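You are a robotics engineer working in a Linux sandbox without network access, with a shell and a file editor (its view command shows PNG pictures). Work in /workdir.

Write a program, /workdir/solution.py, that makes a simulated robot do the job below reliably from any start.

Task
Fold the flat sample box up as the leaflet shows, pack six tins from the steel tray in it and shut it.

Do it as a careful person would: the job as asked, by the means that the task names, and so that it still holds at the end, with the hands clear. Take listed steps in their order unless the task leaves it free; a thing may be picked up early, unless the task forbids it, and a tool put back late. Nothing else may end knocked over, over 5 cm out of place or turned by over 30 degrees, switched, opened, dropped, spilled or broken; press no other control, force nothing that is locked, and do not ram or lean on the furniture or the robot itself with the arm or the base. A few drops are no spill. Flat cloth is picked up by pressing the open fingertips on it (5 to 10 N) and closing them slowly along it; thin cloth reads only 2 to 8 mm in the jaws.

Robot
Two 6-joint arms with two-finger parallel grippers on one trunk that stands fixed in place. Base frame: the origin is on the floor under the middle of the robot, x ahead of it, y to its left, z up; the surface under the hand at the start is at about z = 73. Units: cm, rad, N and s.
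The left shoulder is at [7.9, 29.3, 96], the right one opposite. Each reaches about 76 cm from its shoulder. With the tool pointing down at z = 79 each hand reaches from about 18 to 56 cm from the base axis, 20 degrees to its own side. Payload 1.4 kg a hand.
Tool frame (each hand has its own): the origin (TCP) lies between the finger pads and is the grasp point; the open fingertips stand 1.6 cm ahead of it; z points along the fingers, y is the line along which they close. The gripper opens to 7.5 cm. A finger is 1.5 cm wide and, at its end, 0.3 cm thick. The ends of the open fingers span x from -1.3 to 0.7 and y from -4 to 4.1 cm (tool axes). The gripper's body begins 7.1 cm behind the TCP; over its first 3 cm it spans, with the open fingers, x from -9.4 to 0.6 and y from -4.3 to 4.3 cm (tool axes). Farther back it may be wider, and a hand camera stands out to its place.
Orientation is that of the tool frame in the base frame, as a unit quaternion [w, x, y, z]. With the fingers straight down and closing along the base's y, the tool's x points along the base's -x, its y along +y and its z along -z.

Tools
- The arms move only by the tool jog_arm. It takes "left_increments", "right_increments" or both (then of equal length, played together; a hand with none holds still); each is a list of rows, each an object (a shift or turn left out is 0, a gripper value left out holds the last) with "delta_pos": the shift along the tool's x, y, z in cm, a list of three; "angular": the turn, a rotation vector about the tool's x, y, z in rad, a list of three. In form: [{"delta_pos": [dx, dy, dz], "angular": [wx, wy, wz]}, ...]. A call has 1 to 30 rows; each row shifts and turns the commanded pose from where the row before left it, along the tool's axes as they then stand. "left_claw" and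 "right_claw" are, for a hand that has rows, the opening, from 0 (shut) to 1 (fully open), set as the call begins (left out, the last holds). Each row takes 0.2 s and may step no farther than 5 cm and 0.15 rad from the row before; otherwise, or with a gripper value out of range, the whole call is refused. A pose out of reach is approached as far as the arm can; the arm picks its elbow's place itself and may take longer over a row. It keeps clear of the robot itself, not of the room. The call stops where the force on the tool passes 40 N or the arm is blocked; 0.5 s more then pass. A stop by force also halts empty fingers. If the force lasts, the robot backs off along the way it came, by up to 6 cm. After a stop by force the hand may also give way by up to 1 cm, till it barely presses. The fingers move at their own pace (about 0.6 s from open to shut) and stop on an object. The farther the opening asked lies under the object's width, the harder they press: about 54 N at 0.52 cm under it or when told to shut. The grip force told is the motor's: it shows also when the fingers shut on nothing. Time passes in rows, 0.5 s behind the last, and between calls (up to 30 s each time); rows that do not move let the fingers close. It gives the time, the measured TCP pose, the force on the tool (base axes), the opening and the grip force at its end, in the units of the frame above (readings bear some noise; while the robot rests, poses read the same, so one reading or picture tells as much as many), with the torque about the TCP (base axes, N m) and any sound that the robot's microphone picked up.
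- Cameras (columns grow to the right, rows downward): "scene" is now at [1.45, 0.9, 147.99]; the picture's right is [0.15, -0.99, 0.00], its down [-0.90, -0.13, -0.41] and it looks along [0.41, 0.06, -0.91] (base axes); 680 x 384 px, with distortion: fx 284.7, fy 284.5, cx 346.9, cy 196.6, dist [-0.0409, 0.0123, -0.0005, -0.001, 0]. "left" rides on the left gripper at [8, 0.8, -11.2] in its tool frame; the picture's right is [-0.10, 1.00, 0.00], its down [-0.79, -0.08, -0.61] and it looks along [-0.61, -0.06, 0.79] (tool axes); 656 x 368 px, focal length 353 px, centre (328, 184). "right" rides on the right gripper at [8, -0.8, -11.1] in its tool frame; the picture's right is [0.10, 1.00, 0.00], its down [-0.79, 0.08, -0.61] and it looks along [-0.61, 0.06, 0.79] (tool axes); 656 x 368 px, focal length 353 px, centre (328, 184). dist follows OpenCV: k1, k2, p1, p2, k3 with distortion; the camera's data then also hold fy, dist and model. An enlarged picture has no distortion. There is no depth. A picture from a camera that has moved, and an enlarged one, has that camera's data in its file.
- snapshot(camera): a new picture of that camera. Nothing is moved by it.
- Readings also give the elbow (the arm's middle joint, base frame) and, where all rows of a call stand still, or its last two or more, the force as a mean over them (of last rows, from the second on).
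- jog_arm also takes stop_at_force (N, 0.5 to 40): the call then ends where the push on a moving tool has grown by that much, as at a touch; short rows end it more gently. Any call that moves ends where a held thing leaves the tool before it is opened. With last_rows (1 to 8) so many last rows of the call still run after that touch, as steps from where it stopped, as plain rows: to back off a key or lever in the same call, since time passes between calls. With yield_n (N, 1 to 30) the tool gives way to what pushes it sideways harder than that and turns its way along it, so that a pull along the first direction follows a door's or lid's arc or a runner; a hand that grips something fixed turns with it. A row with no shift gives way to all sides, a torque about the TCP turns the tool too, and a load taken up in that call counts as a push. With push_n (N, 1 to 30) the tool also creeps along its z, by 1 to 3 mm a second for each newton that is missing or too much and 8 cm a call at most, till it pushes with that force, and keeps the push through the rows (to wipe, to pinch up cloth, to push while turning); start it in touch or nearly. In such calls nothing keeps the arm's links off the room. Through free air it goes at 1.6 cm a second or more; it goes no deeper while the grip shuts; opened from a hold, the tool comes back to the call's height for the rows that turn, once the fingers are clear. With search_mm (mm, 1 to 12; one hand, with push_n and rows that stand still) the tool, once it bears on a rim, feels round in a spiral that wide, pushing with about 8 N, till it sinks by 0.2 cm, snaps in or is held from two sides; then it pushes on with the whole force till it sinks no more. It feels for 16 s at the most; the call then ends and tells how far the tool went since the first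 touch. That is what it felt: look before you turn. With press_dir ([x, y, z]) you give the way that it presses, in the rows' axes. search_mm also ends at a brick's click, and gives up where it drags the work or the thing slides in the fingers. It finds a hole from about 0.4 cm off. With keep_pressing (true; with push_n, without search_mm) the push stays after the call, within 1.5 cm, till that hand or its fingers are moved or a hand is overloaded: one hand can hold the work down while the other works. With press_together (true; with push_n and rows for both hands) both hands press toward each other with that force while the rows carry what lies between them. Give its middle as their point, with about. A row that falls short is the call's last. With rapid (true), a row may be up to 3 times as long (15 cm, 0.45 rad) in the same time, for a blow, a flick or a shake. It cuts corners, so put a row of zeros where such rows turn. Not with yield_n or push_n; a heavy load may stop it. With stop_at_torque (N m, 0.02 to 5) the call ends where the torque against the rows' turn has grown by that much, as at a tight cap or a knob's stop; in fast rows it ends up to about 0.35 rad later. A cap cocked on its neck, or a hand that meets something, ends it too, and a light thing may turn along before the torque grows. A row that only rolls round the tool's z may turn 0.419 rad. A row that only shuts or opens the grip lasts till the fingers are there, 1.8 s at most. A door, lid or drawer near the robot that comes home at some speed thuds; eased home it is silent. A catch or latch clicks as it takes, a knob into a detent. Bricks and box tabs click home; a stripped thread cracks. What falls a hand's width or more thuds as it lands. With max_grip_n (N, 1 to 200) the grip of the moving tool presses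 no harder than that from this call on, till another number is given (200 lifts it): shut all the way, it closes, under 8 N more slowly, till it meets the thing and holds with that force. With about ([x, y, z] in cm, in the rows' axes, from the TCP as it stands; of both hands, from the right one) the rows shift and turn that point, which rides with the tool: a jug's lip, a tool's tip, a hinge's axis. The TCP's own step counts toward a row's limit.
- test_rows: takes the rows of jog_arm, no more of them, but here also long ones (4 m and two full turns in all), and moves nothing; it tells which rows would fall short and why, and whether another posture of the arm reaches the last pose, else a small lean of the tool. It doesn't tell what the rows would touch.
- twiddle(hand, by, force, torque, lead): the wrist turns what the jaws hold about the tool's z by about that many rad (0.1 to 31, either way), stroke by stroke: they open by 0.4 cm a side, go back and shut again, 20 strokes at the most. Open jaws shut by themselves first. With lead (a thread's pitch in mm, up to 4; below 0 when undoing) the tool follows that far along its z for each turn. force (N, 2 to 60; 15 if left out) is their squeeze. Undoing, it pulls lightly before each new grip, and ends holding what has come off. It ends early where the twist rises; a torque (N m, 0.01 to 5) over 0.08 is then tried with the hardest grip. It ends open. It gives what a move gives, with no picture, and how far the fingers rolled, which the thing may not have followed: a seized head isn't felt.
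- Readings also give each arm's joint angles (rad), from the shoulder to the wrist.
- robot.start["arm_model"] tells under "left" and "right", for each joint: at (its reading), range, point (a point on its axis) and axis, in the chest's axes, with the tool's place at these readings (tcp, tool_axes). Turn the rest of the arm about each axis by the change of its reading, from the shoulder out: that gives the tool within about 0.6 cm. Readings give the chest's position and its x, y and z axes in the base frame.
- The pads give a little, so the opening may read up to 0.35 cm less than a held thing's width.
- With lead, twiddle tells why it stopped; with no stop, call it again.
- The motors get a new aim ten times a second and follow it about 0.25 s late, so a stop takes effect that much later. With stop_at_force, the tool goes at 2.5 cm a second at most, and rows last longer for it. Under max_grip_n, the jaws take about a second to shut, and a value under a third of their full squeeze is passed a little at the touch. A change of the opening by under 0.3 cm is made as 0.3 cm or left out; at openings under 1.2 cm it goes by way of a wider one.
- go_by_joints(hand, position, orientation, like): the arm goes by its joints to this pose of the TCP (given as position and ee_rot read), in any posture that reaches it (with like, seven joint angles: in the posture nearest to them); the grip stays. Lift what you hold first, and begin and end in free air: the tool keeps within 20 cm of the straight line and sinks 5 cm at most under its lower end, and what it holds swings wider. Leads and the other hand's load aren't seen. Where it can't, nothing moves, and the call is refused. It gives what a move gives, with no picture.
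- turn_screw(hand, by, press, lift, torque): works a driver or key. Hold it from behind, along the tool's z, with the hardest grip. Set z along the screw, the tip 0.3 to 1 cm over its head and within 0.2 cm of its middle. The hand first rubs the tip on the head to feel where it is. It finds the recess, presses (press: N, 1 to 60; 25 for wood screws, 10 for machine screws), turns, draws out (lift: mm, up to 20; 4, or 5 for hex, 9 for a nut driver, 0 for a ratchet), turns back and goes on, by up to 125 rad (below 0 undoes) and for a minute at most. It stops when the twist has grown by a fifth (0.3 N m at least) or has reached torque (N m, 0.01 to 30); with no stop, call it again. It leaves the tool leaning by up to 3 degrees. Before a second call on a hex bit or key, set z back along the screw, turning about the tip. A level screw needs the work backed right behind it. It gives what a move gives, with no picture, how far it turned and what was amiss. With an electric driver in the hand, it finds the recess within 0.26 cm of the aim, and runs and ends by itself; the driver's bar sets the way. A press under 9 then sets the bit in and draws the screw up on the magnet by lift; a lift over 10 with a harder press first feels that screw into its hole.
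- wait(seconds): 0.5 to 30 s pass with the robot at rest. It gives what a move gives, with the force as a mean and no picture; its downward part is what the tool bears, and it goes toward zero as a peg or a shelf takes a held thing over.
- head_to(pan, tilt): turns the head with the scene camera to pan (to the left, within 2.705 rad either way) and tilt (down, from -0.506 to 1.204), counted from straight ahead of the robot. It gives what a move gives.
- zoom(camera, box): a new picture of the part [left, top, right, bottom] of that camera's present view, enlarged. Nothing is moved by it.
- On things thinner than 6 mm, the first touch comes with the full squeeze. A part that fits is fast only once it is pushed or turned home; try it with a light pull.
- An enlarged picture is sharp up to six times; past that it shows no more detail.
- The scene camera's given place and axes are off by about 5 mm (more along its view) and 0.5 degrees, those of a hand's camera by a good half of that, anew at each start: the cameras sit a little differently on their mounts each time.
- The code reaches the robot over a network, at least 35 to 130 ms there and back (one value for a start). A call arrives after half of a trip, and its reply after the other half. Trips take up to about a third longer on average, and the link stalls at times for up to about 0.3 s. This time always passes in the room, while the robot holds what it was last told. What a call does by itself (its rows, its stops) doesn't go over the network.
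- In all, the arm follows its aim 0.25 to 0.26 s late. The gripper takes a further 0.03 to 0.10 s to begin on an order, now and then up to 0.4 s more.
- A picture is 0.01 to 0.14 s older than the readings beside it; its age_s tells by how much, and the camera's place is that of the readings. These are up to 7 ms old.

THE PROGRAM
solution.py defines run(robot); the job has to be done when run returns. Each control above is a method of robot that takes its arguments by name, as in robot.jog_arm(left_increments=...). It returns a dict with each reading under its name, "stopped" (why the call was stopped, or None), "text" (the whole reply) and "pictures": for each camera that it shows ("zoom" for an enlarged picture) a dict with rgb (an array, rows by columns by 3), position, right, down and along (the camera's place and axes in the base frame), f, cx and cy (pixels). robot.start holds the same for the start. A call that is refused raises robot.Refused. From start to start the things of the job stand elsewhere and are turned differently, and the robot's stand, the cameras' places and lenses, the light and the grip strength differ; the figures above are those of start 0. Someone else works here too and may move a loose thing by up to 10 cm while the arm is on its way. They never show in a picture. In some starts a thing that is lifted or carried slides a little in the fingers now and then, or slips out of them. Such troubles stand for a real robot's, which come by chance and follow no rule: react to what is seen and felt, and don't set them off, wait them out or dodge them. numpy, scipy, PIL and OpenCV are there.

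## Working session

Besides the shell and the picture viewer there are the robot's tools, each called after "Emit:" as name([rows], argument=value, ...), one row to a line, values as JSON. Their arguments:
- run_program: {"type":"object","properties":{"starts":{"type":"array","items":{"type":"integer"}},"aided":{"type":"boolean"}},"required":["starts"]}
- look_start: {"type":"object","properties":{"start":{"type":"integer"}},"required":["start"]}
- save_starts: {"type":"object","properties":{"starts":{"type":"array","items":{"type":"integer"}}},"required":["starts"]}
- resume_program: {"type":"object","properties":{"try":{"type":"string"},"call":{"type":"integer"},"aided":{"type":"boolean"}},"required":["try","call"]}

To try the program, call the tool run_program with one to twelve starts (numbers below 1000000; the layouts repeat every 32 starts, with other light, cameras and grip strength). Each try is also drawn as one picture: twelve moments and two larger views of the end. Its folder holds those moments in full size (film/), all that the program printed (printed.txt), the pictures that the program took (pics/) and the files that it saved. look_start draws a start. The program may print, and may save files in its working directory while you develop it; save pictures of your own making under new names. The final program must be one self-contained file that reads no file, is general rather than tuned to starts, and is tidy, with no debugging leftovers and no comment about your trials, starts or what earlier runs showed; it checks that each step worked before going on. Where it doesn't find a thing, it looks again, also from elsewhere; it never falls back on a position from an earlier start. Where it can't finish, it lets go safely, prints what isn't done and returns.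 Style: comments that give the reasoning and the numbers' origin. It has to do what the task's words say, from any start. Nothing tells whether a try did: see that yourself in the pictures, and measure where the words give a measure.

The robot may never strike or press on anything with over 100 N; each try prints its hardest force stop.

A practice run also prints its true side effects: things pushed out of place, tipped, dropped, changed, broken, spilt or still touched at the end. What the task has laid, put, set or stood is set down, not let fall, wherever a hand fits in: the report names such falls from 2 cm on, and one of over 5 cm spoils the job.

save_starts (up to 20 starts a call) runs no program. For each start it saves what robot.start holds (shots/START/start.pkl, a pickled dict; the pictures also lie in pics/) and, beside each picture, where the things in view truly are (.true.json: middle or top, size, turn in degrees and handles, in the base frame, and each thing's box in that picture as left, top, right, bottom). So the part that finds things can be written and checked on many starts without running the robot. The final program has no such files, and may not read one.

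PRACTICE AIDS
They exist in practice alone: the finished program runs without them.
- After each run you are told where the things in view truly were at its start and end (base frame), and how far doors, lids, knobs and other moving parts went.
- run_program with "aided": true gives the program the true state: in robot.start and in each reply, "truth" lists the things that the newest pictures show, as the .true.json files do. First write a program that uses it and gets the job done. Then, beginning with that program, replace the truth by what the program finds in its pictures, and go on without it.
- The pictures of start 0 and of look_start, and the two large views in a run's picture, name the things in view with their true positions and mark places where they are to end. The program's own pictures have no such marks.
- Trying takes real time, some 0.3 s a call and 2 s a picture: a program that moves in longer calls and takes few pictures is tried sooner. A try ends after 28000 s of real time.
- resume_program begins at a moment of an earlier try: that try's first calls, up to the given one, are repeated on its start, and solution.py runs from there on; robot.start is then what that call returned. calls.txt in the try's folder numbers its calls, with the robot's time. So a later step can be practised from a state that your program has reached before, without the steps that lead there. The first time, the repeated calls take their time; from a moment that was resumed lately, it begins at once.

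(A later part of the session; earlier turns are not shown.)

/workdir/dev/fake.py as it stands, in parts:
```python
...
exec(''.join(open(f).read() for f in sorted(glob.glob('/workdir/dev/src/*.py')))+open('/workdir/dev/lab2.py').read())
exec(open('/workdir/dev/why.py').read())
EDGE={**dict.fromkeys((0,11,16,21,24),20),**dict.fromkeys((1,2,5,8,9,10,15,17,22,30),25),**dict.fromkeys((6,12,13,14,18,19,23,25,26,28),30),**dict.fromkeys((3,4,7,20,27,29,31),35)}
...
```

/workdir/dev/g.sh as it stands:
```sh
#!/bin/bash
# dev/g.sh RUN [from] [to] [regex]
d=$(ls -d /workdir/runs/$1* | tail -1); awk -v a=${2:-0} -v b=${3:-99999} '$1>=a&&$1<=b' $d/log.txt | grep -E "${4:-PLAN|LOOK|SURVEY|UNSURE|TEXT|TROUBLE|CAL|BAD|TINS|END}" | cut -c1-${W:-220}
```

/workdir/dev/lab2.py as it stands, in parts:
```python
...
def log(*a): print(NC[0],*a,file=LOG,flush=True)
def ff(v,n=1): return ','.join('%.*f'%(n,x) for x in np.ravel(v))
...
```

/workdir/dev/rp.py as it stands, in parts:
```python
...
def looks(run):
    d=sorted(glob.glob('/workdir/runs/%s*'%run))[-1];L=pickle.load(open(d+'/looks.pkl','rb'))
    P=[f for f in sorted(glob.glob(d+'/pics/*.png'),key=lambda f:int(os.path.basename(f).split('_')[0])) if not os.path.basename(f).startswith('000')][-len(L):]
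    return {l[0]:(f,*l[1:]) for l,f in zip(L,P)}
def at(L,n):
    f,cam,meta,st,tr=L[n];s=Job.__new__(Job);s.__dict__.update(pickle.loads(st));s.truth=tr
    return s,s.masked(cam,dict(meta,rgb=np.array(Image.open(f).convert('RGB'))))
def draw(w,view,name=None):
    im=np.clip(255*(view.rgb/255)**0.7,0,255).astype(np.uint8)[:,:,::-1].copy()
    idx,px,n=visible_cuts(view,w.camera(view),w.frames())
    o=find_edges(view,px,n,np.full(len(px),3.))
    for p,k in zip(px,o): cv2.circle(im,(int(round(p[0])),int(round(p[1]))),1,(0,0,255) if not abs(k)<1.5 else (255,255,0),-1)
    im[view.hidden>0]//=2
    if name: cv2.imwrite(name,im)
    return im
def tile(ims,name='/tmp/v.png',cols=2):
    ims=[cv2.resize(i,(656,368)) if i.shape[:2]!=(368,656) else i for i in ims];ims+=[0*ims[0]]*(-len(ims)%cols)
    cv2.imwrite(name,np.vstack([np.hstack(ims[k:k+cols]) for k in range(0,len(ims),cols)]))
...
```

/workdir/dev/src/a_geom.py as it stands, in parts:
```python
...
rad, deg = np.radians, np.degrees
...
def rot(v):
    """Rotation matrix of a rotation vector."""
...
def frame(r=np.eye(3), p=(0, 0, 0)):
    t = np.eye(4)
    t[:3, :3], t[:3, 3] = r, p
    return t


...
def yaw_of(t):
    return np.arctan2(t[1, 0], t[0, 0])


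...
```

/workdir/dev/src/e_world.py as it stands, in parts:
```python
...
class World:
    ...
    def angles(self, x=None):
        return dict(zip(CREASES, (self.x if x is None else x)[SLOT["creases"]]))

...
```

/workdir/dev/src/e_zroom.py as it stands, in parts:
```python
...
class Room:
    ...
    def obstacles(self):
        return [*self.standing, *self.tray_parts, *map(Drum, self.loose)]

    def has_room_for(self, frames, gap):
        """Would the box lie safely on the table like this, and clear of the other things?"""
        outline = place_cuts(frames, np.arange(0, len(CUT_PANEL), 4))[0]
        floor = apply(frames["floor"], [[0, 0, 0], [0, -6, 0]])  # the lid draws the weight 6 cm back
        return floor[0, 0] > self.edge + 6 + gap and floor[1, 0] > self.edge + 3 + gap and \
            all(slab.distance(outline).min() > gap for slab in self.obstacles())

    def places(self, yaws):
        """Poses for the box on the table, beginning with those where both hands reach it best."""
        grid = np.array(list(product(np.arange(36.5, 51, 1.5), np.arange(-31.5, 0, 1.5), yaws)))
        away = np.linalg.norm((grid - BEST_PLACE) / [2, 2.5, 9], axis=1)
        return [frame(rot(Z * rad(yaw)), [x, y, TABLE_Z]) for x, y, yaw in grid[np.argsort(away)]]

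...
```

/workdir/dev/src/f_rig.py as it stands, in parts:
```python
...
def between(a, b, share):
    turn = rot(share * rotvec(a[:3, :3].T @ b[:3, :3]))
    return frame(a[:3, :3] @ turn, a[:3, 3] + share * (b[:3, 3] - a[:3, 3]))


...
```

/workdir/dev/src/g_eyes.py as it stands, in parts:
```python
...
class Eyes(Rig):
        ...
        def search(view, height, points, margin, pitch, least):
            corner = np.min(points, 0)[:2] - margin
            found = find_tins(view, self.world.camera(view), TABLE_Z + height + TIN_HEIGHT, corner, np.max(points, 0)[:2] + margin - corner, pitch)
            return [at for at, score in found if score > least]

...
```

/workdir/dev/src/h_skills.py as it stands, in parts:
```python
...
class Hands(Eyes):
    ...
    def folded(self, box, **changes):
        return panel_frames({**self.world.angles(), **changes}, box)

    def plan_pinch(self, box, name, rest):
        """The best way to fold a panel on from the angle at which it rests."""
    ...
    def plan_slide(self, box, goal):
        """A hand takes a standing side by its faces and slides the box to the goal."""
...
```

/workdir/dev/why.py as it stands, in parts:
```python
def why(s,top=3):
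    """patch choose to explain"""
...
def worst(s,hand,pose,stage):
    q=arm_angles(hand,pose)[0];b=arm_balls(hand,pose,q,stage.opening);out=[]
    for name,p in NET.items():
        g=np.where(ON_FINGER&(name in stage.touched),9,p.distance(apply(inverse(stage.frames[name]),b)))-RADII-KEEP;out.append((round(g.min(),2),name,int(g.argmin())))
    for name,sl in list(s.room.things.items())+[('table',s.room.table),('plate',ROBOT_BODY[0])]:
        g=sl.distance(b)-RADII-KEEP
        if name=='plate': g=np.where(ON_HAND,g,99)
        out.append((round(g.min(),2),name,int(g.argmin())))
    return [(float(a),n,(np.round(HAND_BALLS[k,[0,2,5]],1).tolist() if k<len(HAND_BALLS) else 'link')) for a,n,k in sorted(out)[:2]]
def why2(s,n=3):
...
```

```bash
cd /workdir && for a in "057_start3 127 146" "057_start11 121 143" "056 112 133"; do set -- $a; echo == $1; W=150 dev/g.sh $1 $2 $3 . | grep -v STEP; done
```

```text
== 057_start3
127 r tip 11.2,0.1,3.9 z 0.04,-0.01,-1.00 e 0.1,0.2,0.4 F -6,-2,2 M 0.01,-0.00,-0.01 w 7.46 0
128 check r 73/73 w1/263 s71 box 40.6,-20.5,6.4 42.0,-20.7,7.0 far=19/17 near=84 nearF=-8 nearB=-8
129 r tip 11.3,-0.0,1.4 z 0.04,-0.01,-1.00 e 0.1,-0.0,0.3 F -1,-0,3 M -0.04,0.04,-0.01 w 7.46 0
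130 r tip 11.2,0.1,0.6 z 0.04,-0.01,-1.00 e 0.0,-0.0,0.3 F 1,-1,3 M 0.03,0.13,-0.02 w 7.46 0
131 r tip 11.2,-0.0,0.5 z 0.04,-0.01,-1.00 e 0.0,-0.0,0.6 F -4,0,8 M 0.05,0.37,-0.05 w 7.46 0
132 r tip 11.1,0.0,0.1 z 0.03,-0.00,-1.00 e -0.2,-1.7,1.9 F -2,-1,26 M -0.19,1.13,-0.07 w 7.46 0
133 r tip 11.0,0.3,0.0 z 0.03,0.01,-1.00 e -0.3,-1.5,1.9 F -1,-0,25 M -0.15,0.93,-0.03 w 6.01 9
134 r tip 9.5,0.6,1.3 z 0.66,0.03,-0.75 e 6.8,0.5,5.4 F 9,-1,18 M 0.01,0.06,-0.17 w 4.65 7
135 r tip 10.5,0.4,2.3 z 0.64,0.01,-0.77 e 2.5,0.2,2.1 F 2,0,5 M -0.05,-0.00,-0.09 w 5.81 0
136 r tip 11.4,0.0,7.0 z 0.07,-0.01,-1.00 e 0.2,0.0,-0.1 F 1,-0,-5 M -0.08,-0.08,0.03 w 7.49 0
137 LOOK r 87/87 w2/295 s87 box 39.9,-20.7,7.2 41.2,-20.8,7.0 far=32/30 near=83 nearF=-8 nearB=-8
137 PLAN far right along 0 flip -1 skew 0 back 2.7 top 120
138 r tip 10.8,-0.1,4.7 z 0.04,-0.01,-1.00 e 0.1,-0.2,0.1 F -2,-0,2 M -0.04,0.01,-0.03 w 7.49 0
139 check r 75/75 w4/283 s72 box 39.9,-20.8,7.2 41.2,-20.8,7.0 far=31/30 near=84 nearF=-7 nearB=-8
140 r tip 10.7,-0.2,1.3 z 0.04,-0.01,-1.00 e 0.0,-0.2,0.2 F -1,0,3 M -0.03,0.04,-0.05 w 7.49 0
141 r tip 10.8,-0.1,0.5 z 0.03,-0.01,-1.00 e 0.1,-0.1,0.3 F -8,-1,4 M 0.05,0.02,0.04 w 7.49 0
142 r tip 10.7,-0.1,0.4 z 0.03,-0.01,-1.00 e 0.1,-0.1,0.6 F 2,0,9 M 0.07,0.47,-0.07 w 7.49 0
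143 r tip 10.7,0.1,0.2 z 0.04,-0.00,-1.00 e -0.2,-1.4,1.5 F 4,-0,23 M -0.07,1.18,0.01 w 7.49 0
144 r tip 10.0,0.3,0.3 z 0.09,0.01,-1.00 e 2.1,-1.2,1.8 F 1,-3,22 M 0.10,0.63,-0.04 w 6.5 10
145 TEXT ['stopped in row 6 (right hand): the force on the tool passed its limit at 40 N (the readings are from after the stop); the commanded pose is
145 r tip 9.8,0.1,1.9 z 0.55,0.01,-0.83 e 0.0,0.0,0.0 F -1,-0,5 M -0.03,-0.04,-0.02 w 4.95 0
145 TROUBLE stopped in row 6 (right hand): the force on the tool passed its limit at 40 N (the readings are from after the stop); the commanded pose i
146 r tip 10.3,0.2,2.4 z 0.58,0.01,-0.82 e 0.5,0.1,0.5 F 1,0,4 M 0.00,0.04,-0.04 w 6.53 0
== 057_start11
121 r tip 11.5,-0.2,3.7 z 0.04,-0.00,-1.00 e 0.3,-0.2,0.2 F -2,0,0 M 0.02,-0.01,0.00 w 7.51 0
122 check r 60/60 w1/263 s59 box 40.0,-19.3,8.0 40.3,-18.9,8.0 far=18/17 near=85 nearF=-10 nearB=-10
123 r tip 11.4,0.1,1.1 z 0.04,-0.00,-1.00 e 0.2,0.0,0.0 F -1,-1,2 M -0.00,0.05,0.01 w 7.51 0
124 r tip 11.3,0.1,0.3 z 0.04,-0.01,-1.00 e 0.1,0.1,0.1 F -7,-2,4 M 0.04,0.04,0.01 w 7.51 0
125 r tip 11.4,-0.0,0.3 z 0.03,-0.01,-1.00 e 0.1,-0.1,0.4 F 6,2,6 M 0.02,0.41,-0.01 w 7.48 0
126 r tip 11.3,-0.1,0.2 z 0.03,-0.01,-1.00 e 0.1,-0.1,0.8 F -4,1,14 M 0.05,0.41,-0.02 w 7.51 0
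127 r tip 11.2,0.0,-0.1 z 0.03,-0.00,-1.00 e -0.3,-1.5,1.7 F 2,1,26 M -0.21,1.07,-0.03 w 7.48 0
128 r tip 11.2,0.1,-0.0 z 0.03,0.00,-1.00 e -0.4,-1.5,1.7 F -0,1,26 M -0.16,0.88,0.06 w 6.13 8
129 r tip 9.4,0.4,1.1 z 0.65,0.04,-0.76 e 7.0,0.3,4.7 F 9,-1,17 M 0.08,0.14,0.01 w 4.43 6
130 r tip 10.1,0.2,2.0 z 0.63,0.02,-0.78 e 2.3,0.0,1.8 F 3,1,2 M 0.01,-0.02,-0.05 w 5.59 0
131 r tip 11.3,-0.1,6.8 z 0.06,-0.00,-1.00 e 0.1,-0.2,-0.3 F 1,0,-2 M 0.02,-0.04,-0.01 w 7.48 0
132 LOOK r 81/83 w4/289 s78 box 38.5,-19.9,10.1 38.6,-19.4,10.0 far=28/26 near=85 nearF=-10 nearB=-10
132 PLAN far right along 0 flip -1 skew 0 back 2.5 top 120
133 r tip 10.6,-0.2,4.3 z 0.03,-0.01,-1.00 e -0.3,-0.2,-0.0 F 7,0,-1 M -0.04,0.03,-0.01 w 7.48 0
134 check r 63/63 w2/289 s61 box 38.6,-19.7,10.4 38.6,-19.4,10.0 far=28/26 near=84 nearF=-10 nearB=-10
135 r tip 10.9,-0.0,1.1 z 0.04,-0.00,-1.00 e 0.0,-0.0,0.1 F -3,-1,2 M -0.01,0.00,0.01 w 7.48 0
136 r tip 10.9,-0.0,0.3 z 0.04,-0.00,-1.00 e 0.1,-0.0,0.1 F -3,-1,2 M 0.01,0.07,-0.01 w 7.48 0
137 r tip 10.9,-0.1,0.3 z 0.03,-0.01,-1.00 e 0.1,-0.1,0.4 F -6,-1,8 M 0.02,0.21,-0.03 w 7.48 0
138 r tip 10.8,0.1,-0.0 z 0.03,-0.00,-1.00 e -0.3,-1.2,1.4 F 4,1,24 M -0.09,1.01,-0.00 w 7.45 0
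139 r tip 10.0,0.2,0.1 z 0.08,0.00,-1.00 e 2.1,-1.1,1.5 F 4,-3,22 M 0.09,0.62,-0.12 w 6.7 10
140 r tip 8.7,0.1,0.7 z 0.51,0.00,-0.86 e 5.7,-0.4,3.3 F 0,-0,25 M -0.10,0.26,-0.00 w 5.35 5
141 r tip 8.9,0.4,0.8 z 0.53,0.02,-0.85 e 7.0,-0.1,3.8 F 4,-2,20 M -0.01,-0.02,-0.14 w 4.27 6
142 r tip 10.1,0.3,1.5 z 0.46,0.01,-0.89 e 2.0,-0.1,1.2 F -1,-1,7 M -0.11,0.05,-0.00 w 5.43 0
143 r tip 11.1,0.1,6.8 z 0.07,-0.00,-1.00 e 0.3,-0.0,-0.2 F 0,1,-3 M -0.06,-0.03,-0.00 w 7.51 0
== 056
112 r tip 11.1,-0.0,4.0 z 0.04,-0.00,-1.00 e -0.0,-0.0,0.4 F -2,0,1 M 0.03,0.05,-0.00 w 7.5 0
113 check r 57/59 w6/269 s52 box 41.3,-20.6,6.1 42.8,-20.6,6.0 far=20/18 near=80 nearF=-3 nearB=-4
114 r tip 11.3,-0.0,1.4 z 0.04,-0.00,-1.00 e 0.1,-0.0,0.3 F -1,1,2 M -0.03,0.02,-0.05 w 7.5 0
115 r tip 11.1,0.1,0.6 z 0.04,-0.00,-1.00 e 0.0,0.0,0.5 F -1,1,6 M 0.07,0.27,-0.09 w 7.5 0
116 r tip 11.2,0.1,0.5 z 0.04,-0.00,-1.00 e 0.0,-0.0,0.7 F -1,2,10 M 0.02,0.50,-0.11 w 7.5 0
117 r tip 11.1,0.2,0.2 z 0.04,0.01,-1.00 e -0.1,-1.6,1.9 F -2,-0,25 M -0.22,1.16,-0.05 w 7.49 0
118 r tip 10.8,0.2,0.2 z 0.03,0.01,-1.00 e -0.4,-1.6,1.9 F 1,0,26 M -0.27,1.19,-0.06 w 6.75 8
119 r tip 8.9,0.6,1.2 z 0.65,0.04,-0.76 e 6.5,0.5,5.3 F 5,-1,21 M -0.03,0.07,0.12 w 5.26 8
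120 r tip 10.1,0.2,2.5 z 0.63,0.01,-0.78 e 2.0,0.1,2.1 F 1,0,5 M -0.02,-0.01,-0.03 w 6.42 0
121 r tip 11.0,0.1,6.9 z 0.07,-0.00,-1.00 e -0.1,0.0,-0.1 F -3,-1,-2 M -0.04,-0.04,0.06 w 7.5 0
122 LOOK r 83/84 w4/319 s82 box 41.3,-20.5,6.2 42.8,-20.6,6.0 far=37/36 near=80 nearF=-3 nearB=-4
122 PLAN far right along 0 flip -1 skew 0 back 2.9 top 120
123 r tip 10.4,0.0,5.2 z 0.04,-0.00,-1.00 e 0.0,0.0,0.3 F 3,0,1 M -0.02,0.02,0.05 w 7.5 0
124 check r 65/65 w2/301 s63 box 41.3,-20.5,6.2 42.8,-20.6,6.0 far=37/36 near=81/79 nearF=-3 nearB=-4
125 r tip 10.5,-0.0,1.3 z 0.04,-0.00,-1.00 e 0.0,-0.1,0.3 F 0,-1,1 M -0.04,0.04,0.01 w 7.5 0
126 r tip 10.4,-0.0,0.6 z 0.04,-0.00,-1.00 e 0.0,-0.1,0.4 F -2,1,5 M 0.04,0.19,-0.04 w 7.5 0
127 r tip 10.4,-0.0,0.5 z 0.03,-0.01,-1.00 e -0.0,-0.1,0.7 F -5,-1,10 M 0.05,0.42,-0.08 w 7.5 0
128 r tip 10.3,0.1,0.3 z 0.03,0.00,-1.00 e -0.1,-1.4,1.7 F -4,-1,22 M -0.18,0.99,-0.02 w 7.49 0
129 r tip 9.7,0.3,0.4 z 0.09,0.02,-1.00 e 2.1,-1.2,1.9 F 2,-2,22 M 0.01,0.61,-0.07 w 6.5 10
130 r tip 8.2,0.3,1.0 z 0.50,0.02,-0.86 e 5.3,-0.1,3.8 F 3,-2,23 M 0.07,0.55,0.09 w 4.39 0
131 r tip 7.5,0.4,0.5 z 0.49,0.02,-0.87 e 5.8,-0.1,3.9 F 0,-1,23 M -0.12,0.18,-0.08 w 2.63 0
132 r tip 8.7,0.2,1.3 z 0.45,0.00,-0.89 e 1.9,-0.1,1.6 F -2,-1,8 M -0.04,0.08,-0.02 w 3.83 0
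133 r tip 10.3,-0.1,6.9 z 0.07,-0.00,-1.00 e -0.1,-0.1,-0.1 F 2,1,-3 M -0.04,-0.04,-0.03 w 7.5 0
```

```bash
cd /workdir && for r in 056 057_start3 057_start11; do dev/g.sh $r 0 200 . | awk '/PLAN (near|far)/{printf "\n%s %s back %s top %s: ",$1,$3,$12,$14;on=0} / r tip /{split($9,e,",");split($11,F,",");split($4,t,","); if($16>3||on){on=1; if(F[3]>12) printf "[u%s w%s g%s F%s] ",t[1],$15,$16,$11}} /LOOK|SURVEY/{printf "=> "; for(i=8;i<=NF;i++) if($i~/^(near|far)=/) printf "%s ",$i; on=0}'; echo; done | cut -c1-260
```

```text
=> => 
25 near back 2.1 top 44: => near=17/15 
38 near back 2.2 top 79: => near=32/29 
48 near back 2.7 top 120: => near=57/56 
59 near back 4.2 top 120: => near=61/61 
70 near back 4.5 top 138: => near=81/81 => near=79/79 
98 far back 2.1 top 44: => far=20/18 near=80 
111 far back 2.2 top 83: => far=37/36 near=80 
122 far back 2.9 top 120: => far=57/57 near=81/79 
134 far back 4.2 top 120: => far=60/60 near=80/79 
146 far back 4.4 top 138: => far=82/83 near=80/79 
=> => => 
37 near back 2.1 top 44: => near=18/16 
50 near back 2.2 top 80: => near=26/28 
62 near back 2.4 top 93: => near=48/47 
73 near back 3.6 top 120: => near=60/60 
84 near back 4.4 top 138: => near=83/83 => near=82/82 
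110 far back 2.1 top 44: => far=19/17 near=83 
126 far back 2.2 top 81: => far=32/30 near=83 
137 far back 2.7 top 120: => far=32 near=81/82 
152 far back 2.7 top 120: => far=56/55 near=83/82 
164 far back 4.1 top 120: => far=60/60 near=82/82 
176 far back 4.4 top 138: => far=82/82 near=83/82 
=> => => => 
45 near back 2.1 top 44: => near=18/15 
58 near back 2.2 top 80: => near=33/33 
73 near back 2.7 top 120: => near=63/60 
84 near back 4.7 top 138: => near=83/84 
104 far back 2.1 top 44: => far=18/17 near=84/83 
120 far back 2.2 top 80: => far=28/26 near=85 
132 far back 2.5 top 120: => far=32/31 near=85 
144 far back 2.7 top 120: => far=54/53 near=84 
156 far back 4.0 top 120: => far=59/59 near=83/82 
168 far back 4.3 top 138: => far=80/81 near=83/82 
```

```bash
cd /workdir && cat > dev/cyc.py <<'E'
import sys,glob,re
for r in sys.argv[2:]:
  for d in sorted(glob.glob('/workdir/runs/%s*'%r)):
    on=0;print(d[14:])
    for l in open(d+'/log.txt'):
        t=l.split()
        if len(t)>3 and t[1]=='PLAN':
            on=re.search(sys.argv[1],l) and 'back' in t[-4:]
            if on: print('\n',t[0],*t[2:-10],t[-3],t[-1],end=': ');g=0;nm=t[2]+('W' if 'wing' in l else '')
        elif on and len(t)>14 and t[2]=='tip':
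            F=[float(x) for x in t[8+1].split(',')]
            if F[2]>14 or float(t[-1])>3: print('[%s w%.1f g%s F%d,%d]'%(t[3].split(',')[0 if nm[0] in 'n' or nm[:3]=='far' else 1],float(t[-2]),t[-1],F[0],F[2]),end='')
        elif on and len(t)>1 and t[1] in('LOOK','SURVEY'): print(' =>',*[x for x in t if x.startswith(nm+'=')],end='');on=0
    print()
E
python3 dev/cyc.py . 056 057 | cut -c1-250
```

```text
056_start12

 25 near right 2.1 44: [-11.9 w7.5 g0 F0,21][-12.0 w7.5 g1 F-1,25][-12.0 w7.5 g0 F0,25][-12.0 w7.5 g1 F2,22][-11.9 w6.9 g14 F2,24][-10.3 w5.5 g0 F-6,16] => near=17/15
 38 near right 2.2 79: [-12.0 w7.5 g0 F1,26][-11.7 w6.7 g8 F1,24][-9.6 w4.5 g6 F1,15] => near=32/29
 48 near right 2.7 120: [-11.2 w7.5 g0 F-2,24][-10.5 w6.8 g9 F-5,30][-9.2 w5.0 g1 F-4,24][-8.3 w2.3 g0 F-7,20] => near=57/56
 59 near right 4.2 120: [-9.6 w7.5 g0 F-2,23][-8.6 w5.9 g0 F-4,25][-7.4 w4.6 g0 F-6,17][-7.1 w3.6 g0 F-3,21] => near=61/61
 70 near right 4.5 138: [-9.6 w7.5 g0 F0,22][-8.4 w5.0 g0 F0,23][-7.2 w4.9 g0 F-5,19][-6.6 w3.4 g0 F0,20][-6.5 w3.0 g0 F4,24][-6.2 w3.1 g4 F0,13][-6.1 w3.1 g4 F-1,26][-6.2 w3.1 g3 F-3,35] => near=81/81
 98 far right 2.1 44: [11.2 w7.5 g0 F3,21][11.3 w7.4 g0 F-2,24][11.3 w7.4 g0 F0,20][11.2 w7.4 g0 F1,24][11.1 w6.9 g12 F-4,25][10.0 w6.1 g7 F-2,25] => far=20/18
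 111 far right 2.2 83: [11.1 w7.5 g0 F-2,25][10.8 w6.8 g8 F1,26][8.9 w5.3 g8 F5,21] => far=37/36
 122 far right 2.9 120: [10.3 w7.5 g0 F-4,22][9.7 w6.5 g10 F2,22][8.2 w4.4 g0 F3,23][7.5 w2.6 g0 F0,23] => far=57/57
 134 far right 4.2 120: [9.0 w7.5 g0 F2,23][8.1 w5.9 g0 F0,24][6.7 w4.6 g0 F-1,27][6.2 w3.6 g0 F1,25] => far=60/60
 146 far right 4.4 138: [8.9 w7.5 g0 F3,22][8.0 w5.8 g0 F3,22][6.4 w4.8 g0 F0,25][5.8 w3.3 g0 F1,23][5.6 w3.0 g0 F6,22][5.8 w3.0 g5 F4,16][5.5 w3.0 g5 F3,22][5.2 w3.0 g4 F2,29][5.9 w4.2 g3 F-7,27] => far=82/83
057_start11

 45 near right 2.1 44: [-11.6 w7.5 g0 F2,18][-11.9 w7.4 g0 F7,27][-11.7 w7.5 g0 F3,24][-11.8 w7.5 g0 F3,19][-11.8 w7.0 g10 F1,22][-10.1 w5.4 g0 F-2,15] => near=18/15
 58 near right 2.2 80: [-11.6 w7.5 g0 F-1,24][-11.5 w6.8 g6 F-1,23][-9.7 w5.2 g5 F-8,23] => near=33/33
 73 near right 2.7 120: [-10.8 w7.5 g0 F-1,22][-10.1 w6.8 g7 F-2,29][-8.3 w3.7 g0 F3,19][-7.8 w2.4 g0 F-4,22] => near=63/60
 84 near right 4.7 138: [-8.8 w7.5 g0 F0,23][-7.9 w5.9 g0 F-1,24][-6.5 w5.2 g0 F-3,22][-5.9 w3.6 g0 F3,24][-5.7 w3.0 g1 F5,26][-5.8 w3.1 g5 F-1,17][-5.6 w3.1 g5 F0,29][-5.9 w3.1 g4 F-3,35] => near=83/84
 104 far right 2.1 44: [11.4 w7.5 g0 F-1,24][11.4 w7.4 g0 F-10,25][11.4 w7.4 g0 F-10,23][11.4 w7.5 g0 F3,22][11.4 w7.5 g0 F3,22][11.4 w7.5 g0 F-3,23][11.4 w6.8 g13 F2,24][10.3 w5.7 g0 F1,17] => far=18/17
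 120 far right 2.2 80: [11.2 w7.5 g0 F2,26][11.2 w6.1 g8 F0,26][9.4 w4.4 g6 F9,17] => far=28/26
 132 far right 2.5 120: [10.8 w7.5 g0 F4,24][10.0 w6.7 g10 F4,22][8.7 w5.3 g5 F0,25][8.9 w4.3 g6 F4,20] => far=32/31
 144 far right 2.7 120: [10.7 w7.5 g0 F1,23][10.0 w6.7 g8 F3,21][8.6 w5.2 g2 F0,26][8.0 w2.8 g0 F0,23] => far=54/53
 156 far right 4.0 120: [9.5 w7.5 g0 F-2,23][8.5 w5.9 g0 F1,25][7.1 w4.6 g0 F-2,25][6.5 w3.5 g0 F0,26][7.8 w4.6 g0 F-6,16] => far=59/59
 168 far right 4.3 138: [9.1 w7.5 g0 F2,23][7.9 w4.9 g0 F3,22][6.6 w4.8 g0 F-1,23][5.9 w3.2 g0 F4,21][5.8 w2.9 g0 F2,20][5.8 w3.0 g5 F6,14][5.4 w3.0 g5 F3,22][5.3 w3.0 g3 F1,28][6.0 w4.2 g2 F-8,29] => far=80/81
057_start3

 37 near right 2.1 44: [-11.6 w7.5 g0 F-1,22][-11.9 w7.5 g0 F0,22][-11.9 w7.5 g0 F2,24][-11.9 w7.5 g0 F0,27][-11.7 w7.0 g16 F-1,24][-10.3 w5.6 g0 F-4,17] => near=18/16
 50 near right 2.2 80: [-12.0 w7.5 g0 F0,26][-12.0 w5.8 g13 F-1,25][-10.0 w4.8 g6 F-12,19] => near=26/28
 62 near right 2.4 93: [-11.5 w7.5 g0 F1,21][-11.6 w7.5 g0 F0,26][-11.5 w6.5 g7 F0,25][-9.1 w4.2 g0 F-6,21] => near=48/47
 73 near right 3.6 120: [-10.4 w7.5 g0 F-1,23][-9.2 w5.6 g0 F-3,27][-7.8 w4.0 g0 F-4,22][-7.3 w3.0 g0 F-3,22] => near=60/60
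 84 near right 4.4 138: [-9.4 w7.5 g0 F1,21][-8.2 w5.0 g0 F1,23][-6.9 w4.9 g0 F-4,22][-6.3 w3.5 g0 F-4,22][-6.2 w2.8 g1 F4,25][-6.1 w2.9 g5 F-1,14][-6.0 w2.9 g5 F0,24][-6.1 w2.9 g4 F-4,34] => near=83/83
 110 far right 2.1 44: [11.2 w7.4 g0 F-11,23][11.2 w7.5 g0 F3,24][11.2 w7.5 g0 F-5,23][11.3 w7.5 g0 F-7,23][11.3 w7.4 g0 F-9,24][11.3 w7.4 g0 F-3,22][11.4 w6.6 g14 F-4,22][10.1 w5.5 g0 F0,22] => far=19/17
 126 far right 2.2 81: [11.1 w7.5 g0 F-2,26][11.0 w6.0 g9 F-1,25][9.5 w4.7 g7 F9,18] => far=32/30
 137 far right 2.7 120: [10.7 w7.5 g0 F4,23][10.0 w6.5 g10 F1,22] => far=32
 152 far right 2.7 120: [10.8 w7.5 g0 F3,22][10.0 w6.5 g10 F2,21][8.7 w4.7 g0 F-3,25][7.8 w2.3 g0 F0,23] => far=56/55
 164 far right 4.1 120: [9.5 w7.5 g0 F3,21][8.7 w5.9 g0 F2,22][7.1 w4.6 g0 F-1,26][6.6 w3.5 g0 F1,25] => far=60/60
 176 far right 4.4 138: [9.2 w7.5 g0 F2,23][8.2 w5.6 g0 F-1,22][6.5 w4.9 g0 F-2,25][6.0 w3.4 g0 F-1,27][5.8 w2.7 g1 F-2,25][5.7 w2.8 g5 F4,16][5.3 w2.8 g5 F2,23][5.3 w2.8 g3 F0,32][6.0 w4.0 g4 F-9,31] => far=82/82
```

```bash
cd /workdir/dev && cat rp.py && cat > /tmp/t.py <<'E'
from rp import *
import time
L=looks('057_start11');print([l[0] for l in L][-12:])
s,v=at(L,[l[0] for l in L][-1]);print(s.room.standing[0].outline.round(0).tolist(),s.room.edge,s.world.angles())
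box=s.world.box()
yaws=[deg(yaw_of(box)),*np.arange(-15,37,7)]
goals=[g for g in s.room.places(yaws) if s.room.has_room_for(s.folded(g),1.2)]
print(len(goals))
for g in goals[:25]:
    way=all(s.room.has_room_for(s.folded(between(box,g,sh)),-0.2) for sh in (0.2,0.4,0.6,0.8))
    print(ff([*g[:2,3],deg(yaw_of(g))]),way,bool(s.plan_pinch(g,'rim',0)),bool(s.plan_slide(box,g)))
E
python3 /tmp/t.py 2>&1 || PYTHONPATH=. python3 /tmp/t.py
```

```text
# replay looks: from rp import *; L=looks('055'); s,view=at(L,call)
import sys,os,pickle,glob,time,json
os.makedirs('/tmp/rp',exist_ok=True);os.chdir('/tmp/rp')
exec(''.join(open(f).read() for f in sorted(glob.glob('/workdir/dev/src/*.py')))+open('/workdir/dev/lab2.py').read())
from PIL import Image
def looks(run):
    d=sorted(glob.glob('/workdir/runs/%s*'%run))[-1];L=pickle.load(open(d+'/looks.pkl','rb'))
    P=[f for f in sorted(glob.glob(d+'/pics/*.png'),key=lambda f:int(os.path.basename(f).split('_')[0])) if not os.path.basename(f).startswith('000')][-len(L):]
    return {l[0]:(f,*l[1:]) for l,f in zip(L,P)}
def at(L,n):
    f,cam,meta,st,tr=L[n];s=Job.__new__(Job);s.__dict__.update(pickle.loads(st));s.truth=tr
    return s,s.masked(cam,dict(meta,rgb=np.array(Image.open(f).convert('RGB'))))
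def draw(w,view,name=None):
    im=np.clip(255*(view.rgb/255)**0.7,0,255).astype(np.uint8)[:,:,::-1].copy()
    idx,px,n=visible_cuts(view,w.camera(view),w.frames())
    o=find_edges(view,px,n,np.full(len(px),3.))
    for p,k in zip(px,o): cv2.circle(im,(int(round(p[0])),int(round(p[1]))),1,(0,0,255) if not abs(k)<1.5 else (255,255,0),-1)
    im[view.hidden>0]//=2
    if name: cv2.imwrite(name,im)
    return im
def tile(ims,name='/tmp/v.png',cols=2):
    ims=[cv2.resize(i,(656,368)) if i.shape[:2]!=(368,656) else i for i in ims];ims+=[0*ims[0]]*(-len(ims)%cols)
    cv2.imwrite(name,np.vstack([np.hstack(ims[k:k+cols]) for k in range(0,len(ims),cols)]))
def fs(f): return '%s %d/%d w%d/%d s%d'%(f.good,len(f.found),len(f.expected),f.wrong,f.card,f.score)
Traceback (most recent call last):
  File "/tmp/t.py", line 3, in <module>
    L=looks('057_start11');print([l[0] for l in L][-12:])
      ^^^^^
NameError: name 'looks' is not definedTraceback (most recent call last):
  File "/tmp/t.py", line 1, in <module>
    from rp import *
  File "/workdir/dev/rp.py", line 4, in <module>
    exec(''.join(open(f).read() for f in sorted(glob.glob('/workdir/dev/src/*.py')))+open('/workdir/dev/lab2.py').read())
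    ~~~~^^^^^^^^^^^^^^^^^^^^^^^^^^^^^^^^^^^^^^^^^^^^^^^^^^^^^^^^^^^^^^^^^^^^^^^^^^^^^^^^^^^^^^^^^^^^^^^^^^^^^^^^^^^^^^^^^
  File "<string>", line 5, in <module>
ModuleNotFoundError: No module named 'cv2'
```

```bash
cd /workdir/dev && cat > t.py <<'E'
from rp import *
L=looks('057_start11');print(list(L)[-12:])
s,v=at(L,list(L)[-1]);print(s.room.standing[0].outline.round(0).tolist(),s.room.edge,{k:round(a) for k,a in s.world.angles().items()})
box=s.world.box()
yaws=[deg(yaw_of(box)),*np.arange(-15,37,7)]
goals=[g for g in s.room.places(yaws) if s.room.has_room_for(s.folded(g),1.2)]
print(len(goals))
for g in goals[:16]:
    way=all(s.room.has_room_for(s.folded(between(box,g,sh)),-0.2) for sh in (0.2,0.4,0.6,0.8))
    print(ff([*g[:2,3],deg(yaw_of(g))]),way,bool(s.plan_pinch(g,'rim',0)),bool(s.plan_slide(box,g)))
tile([draw(*(lambda s,v:(s.world,v))(*at(L,k))) for k in (3,4,272)])
E
python3 t.py
```

```text
[305, 306, 307, 308, 309, 310, 311, 312, 313, 314, 315, 316]
[[91.0, 26.0], [71.0, 26.0], [63.0, 24.0], [62.0, 23.0], [62.0, 21.0], [61.0, 17.0], [59.0, -11.0], [59.0, -18.0], [60.0, -19.0], [86.0, -24.0], [89.0, -25.0], [91.0, -25.0]] 19.25 {'front': 0, 'rim': 0, 'inner': 0, 'back': 0, 'lid': 0, 'flap': 0, 'far': 81, 'far front ear': 81, 'far back ear': 80, 'far wing': 0, 'near': 84, 'near front ear': 83, 'near back ear': 82, 'near wing': 0}
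1155
41.0,-21.0,6.0 True False True
41.0,-19.5,6.0 True False True
41.0,-22.5,6.0 True False True
42.5,-21.0,6.0 True False True
39.5,-21.0,6.0 True False True
41.0,-21.0,-1.0 True False True
41.0,-21.0,13.0 True False True
41.0,-21.0,13.2 True False True
39.5,-22.5,6.0 True False True
39.5,-19.5,6.0 True False True
42.5,-19.5,6.0 True False True
42.5,-22.5,6.0 True False True
41.0,-19.5,13.0 True False True
41.0,-19.5,-1.0 True False True
41.0,-22.5,-1.0 True False True
41.0,-22.5,13.0 True False True
```

```bash
cd /workdir/dev && cat > t.py <<'E'
from rp import *
exec(open('/workdir/dev/why.py').read().replace("list(s.room.things.items())","list(enumerate(s.room.obstacles()))"))
L=looks('057_start11')
s,v=at(L,list(L)[-1]);why2(s,2)
print({k:round(a,1) for k,a in s.world.angles().items()})
s.plan_pinch(frame(rot(Z*rad(6)),[41,-21,73]),'rim',0)
E
python3 t.py
```

```text
{'front': np.float64(-0.2), 'rim': np.float64(0.1), 'inner': np.float64(0.1), 'back': np.float64(-0.2), 'lid': np.float64(0.4), 'flap': np.float64(0.2), 'far': np.float64(81.2), 'far front ear': np.float64(81.4), 'far back ear': np.float64(80.1), 'far wing': np.float64(0.0), 'near': np.float64(83.6), 'near front ear': np.float64(82.7), 'near back ear': np.float64(81.6), 'near wing': np.float64(-0.0)}
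left reachable 0 min cost all 0.0 result None
right reachable 7 min cost all 0.0 result None
   0 0.0 [ 0.   -0.04 -1.  ] [-0.99 -0.1  -0.  ] [ 3.2  0.8 -0.9 -1.5 -1.3] 3 [(-1.46, 'far front ear', [-3.9, -4.3, -1.0]), (-0.28, 'far', [-7.6, -5.6, -1.0])]
   10 0.16 [ 0.   -0.04 -1.  ] [-0.99 -0.1  -0.  ] [ 3.4  0.9 -0.2 -0.5 -0.2] 3 [(-0.48, 'far front ear', [-6.4, -4.3, -1.0]), (-0.03, 'table', [-0.6, 1.4, -1.0])]
```

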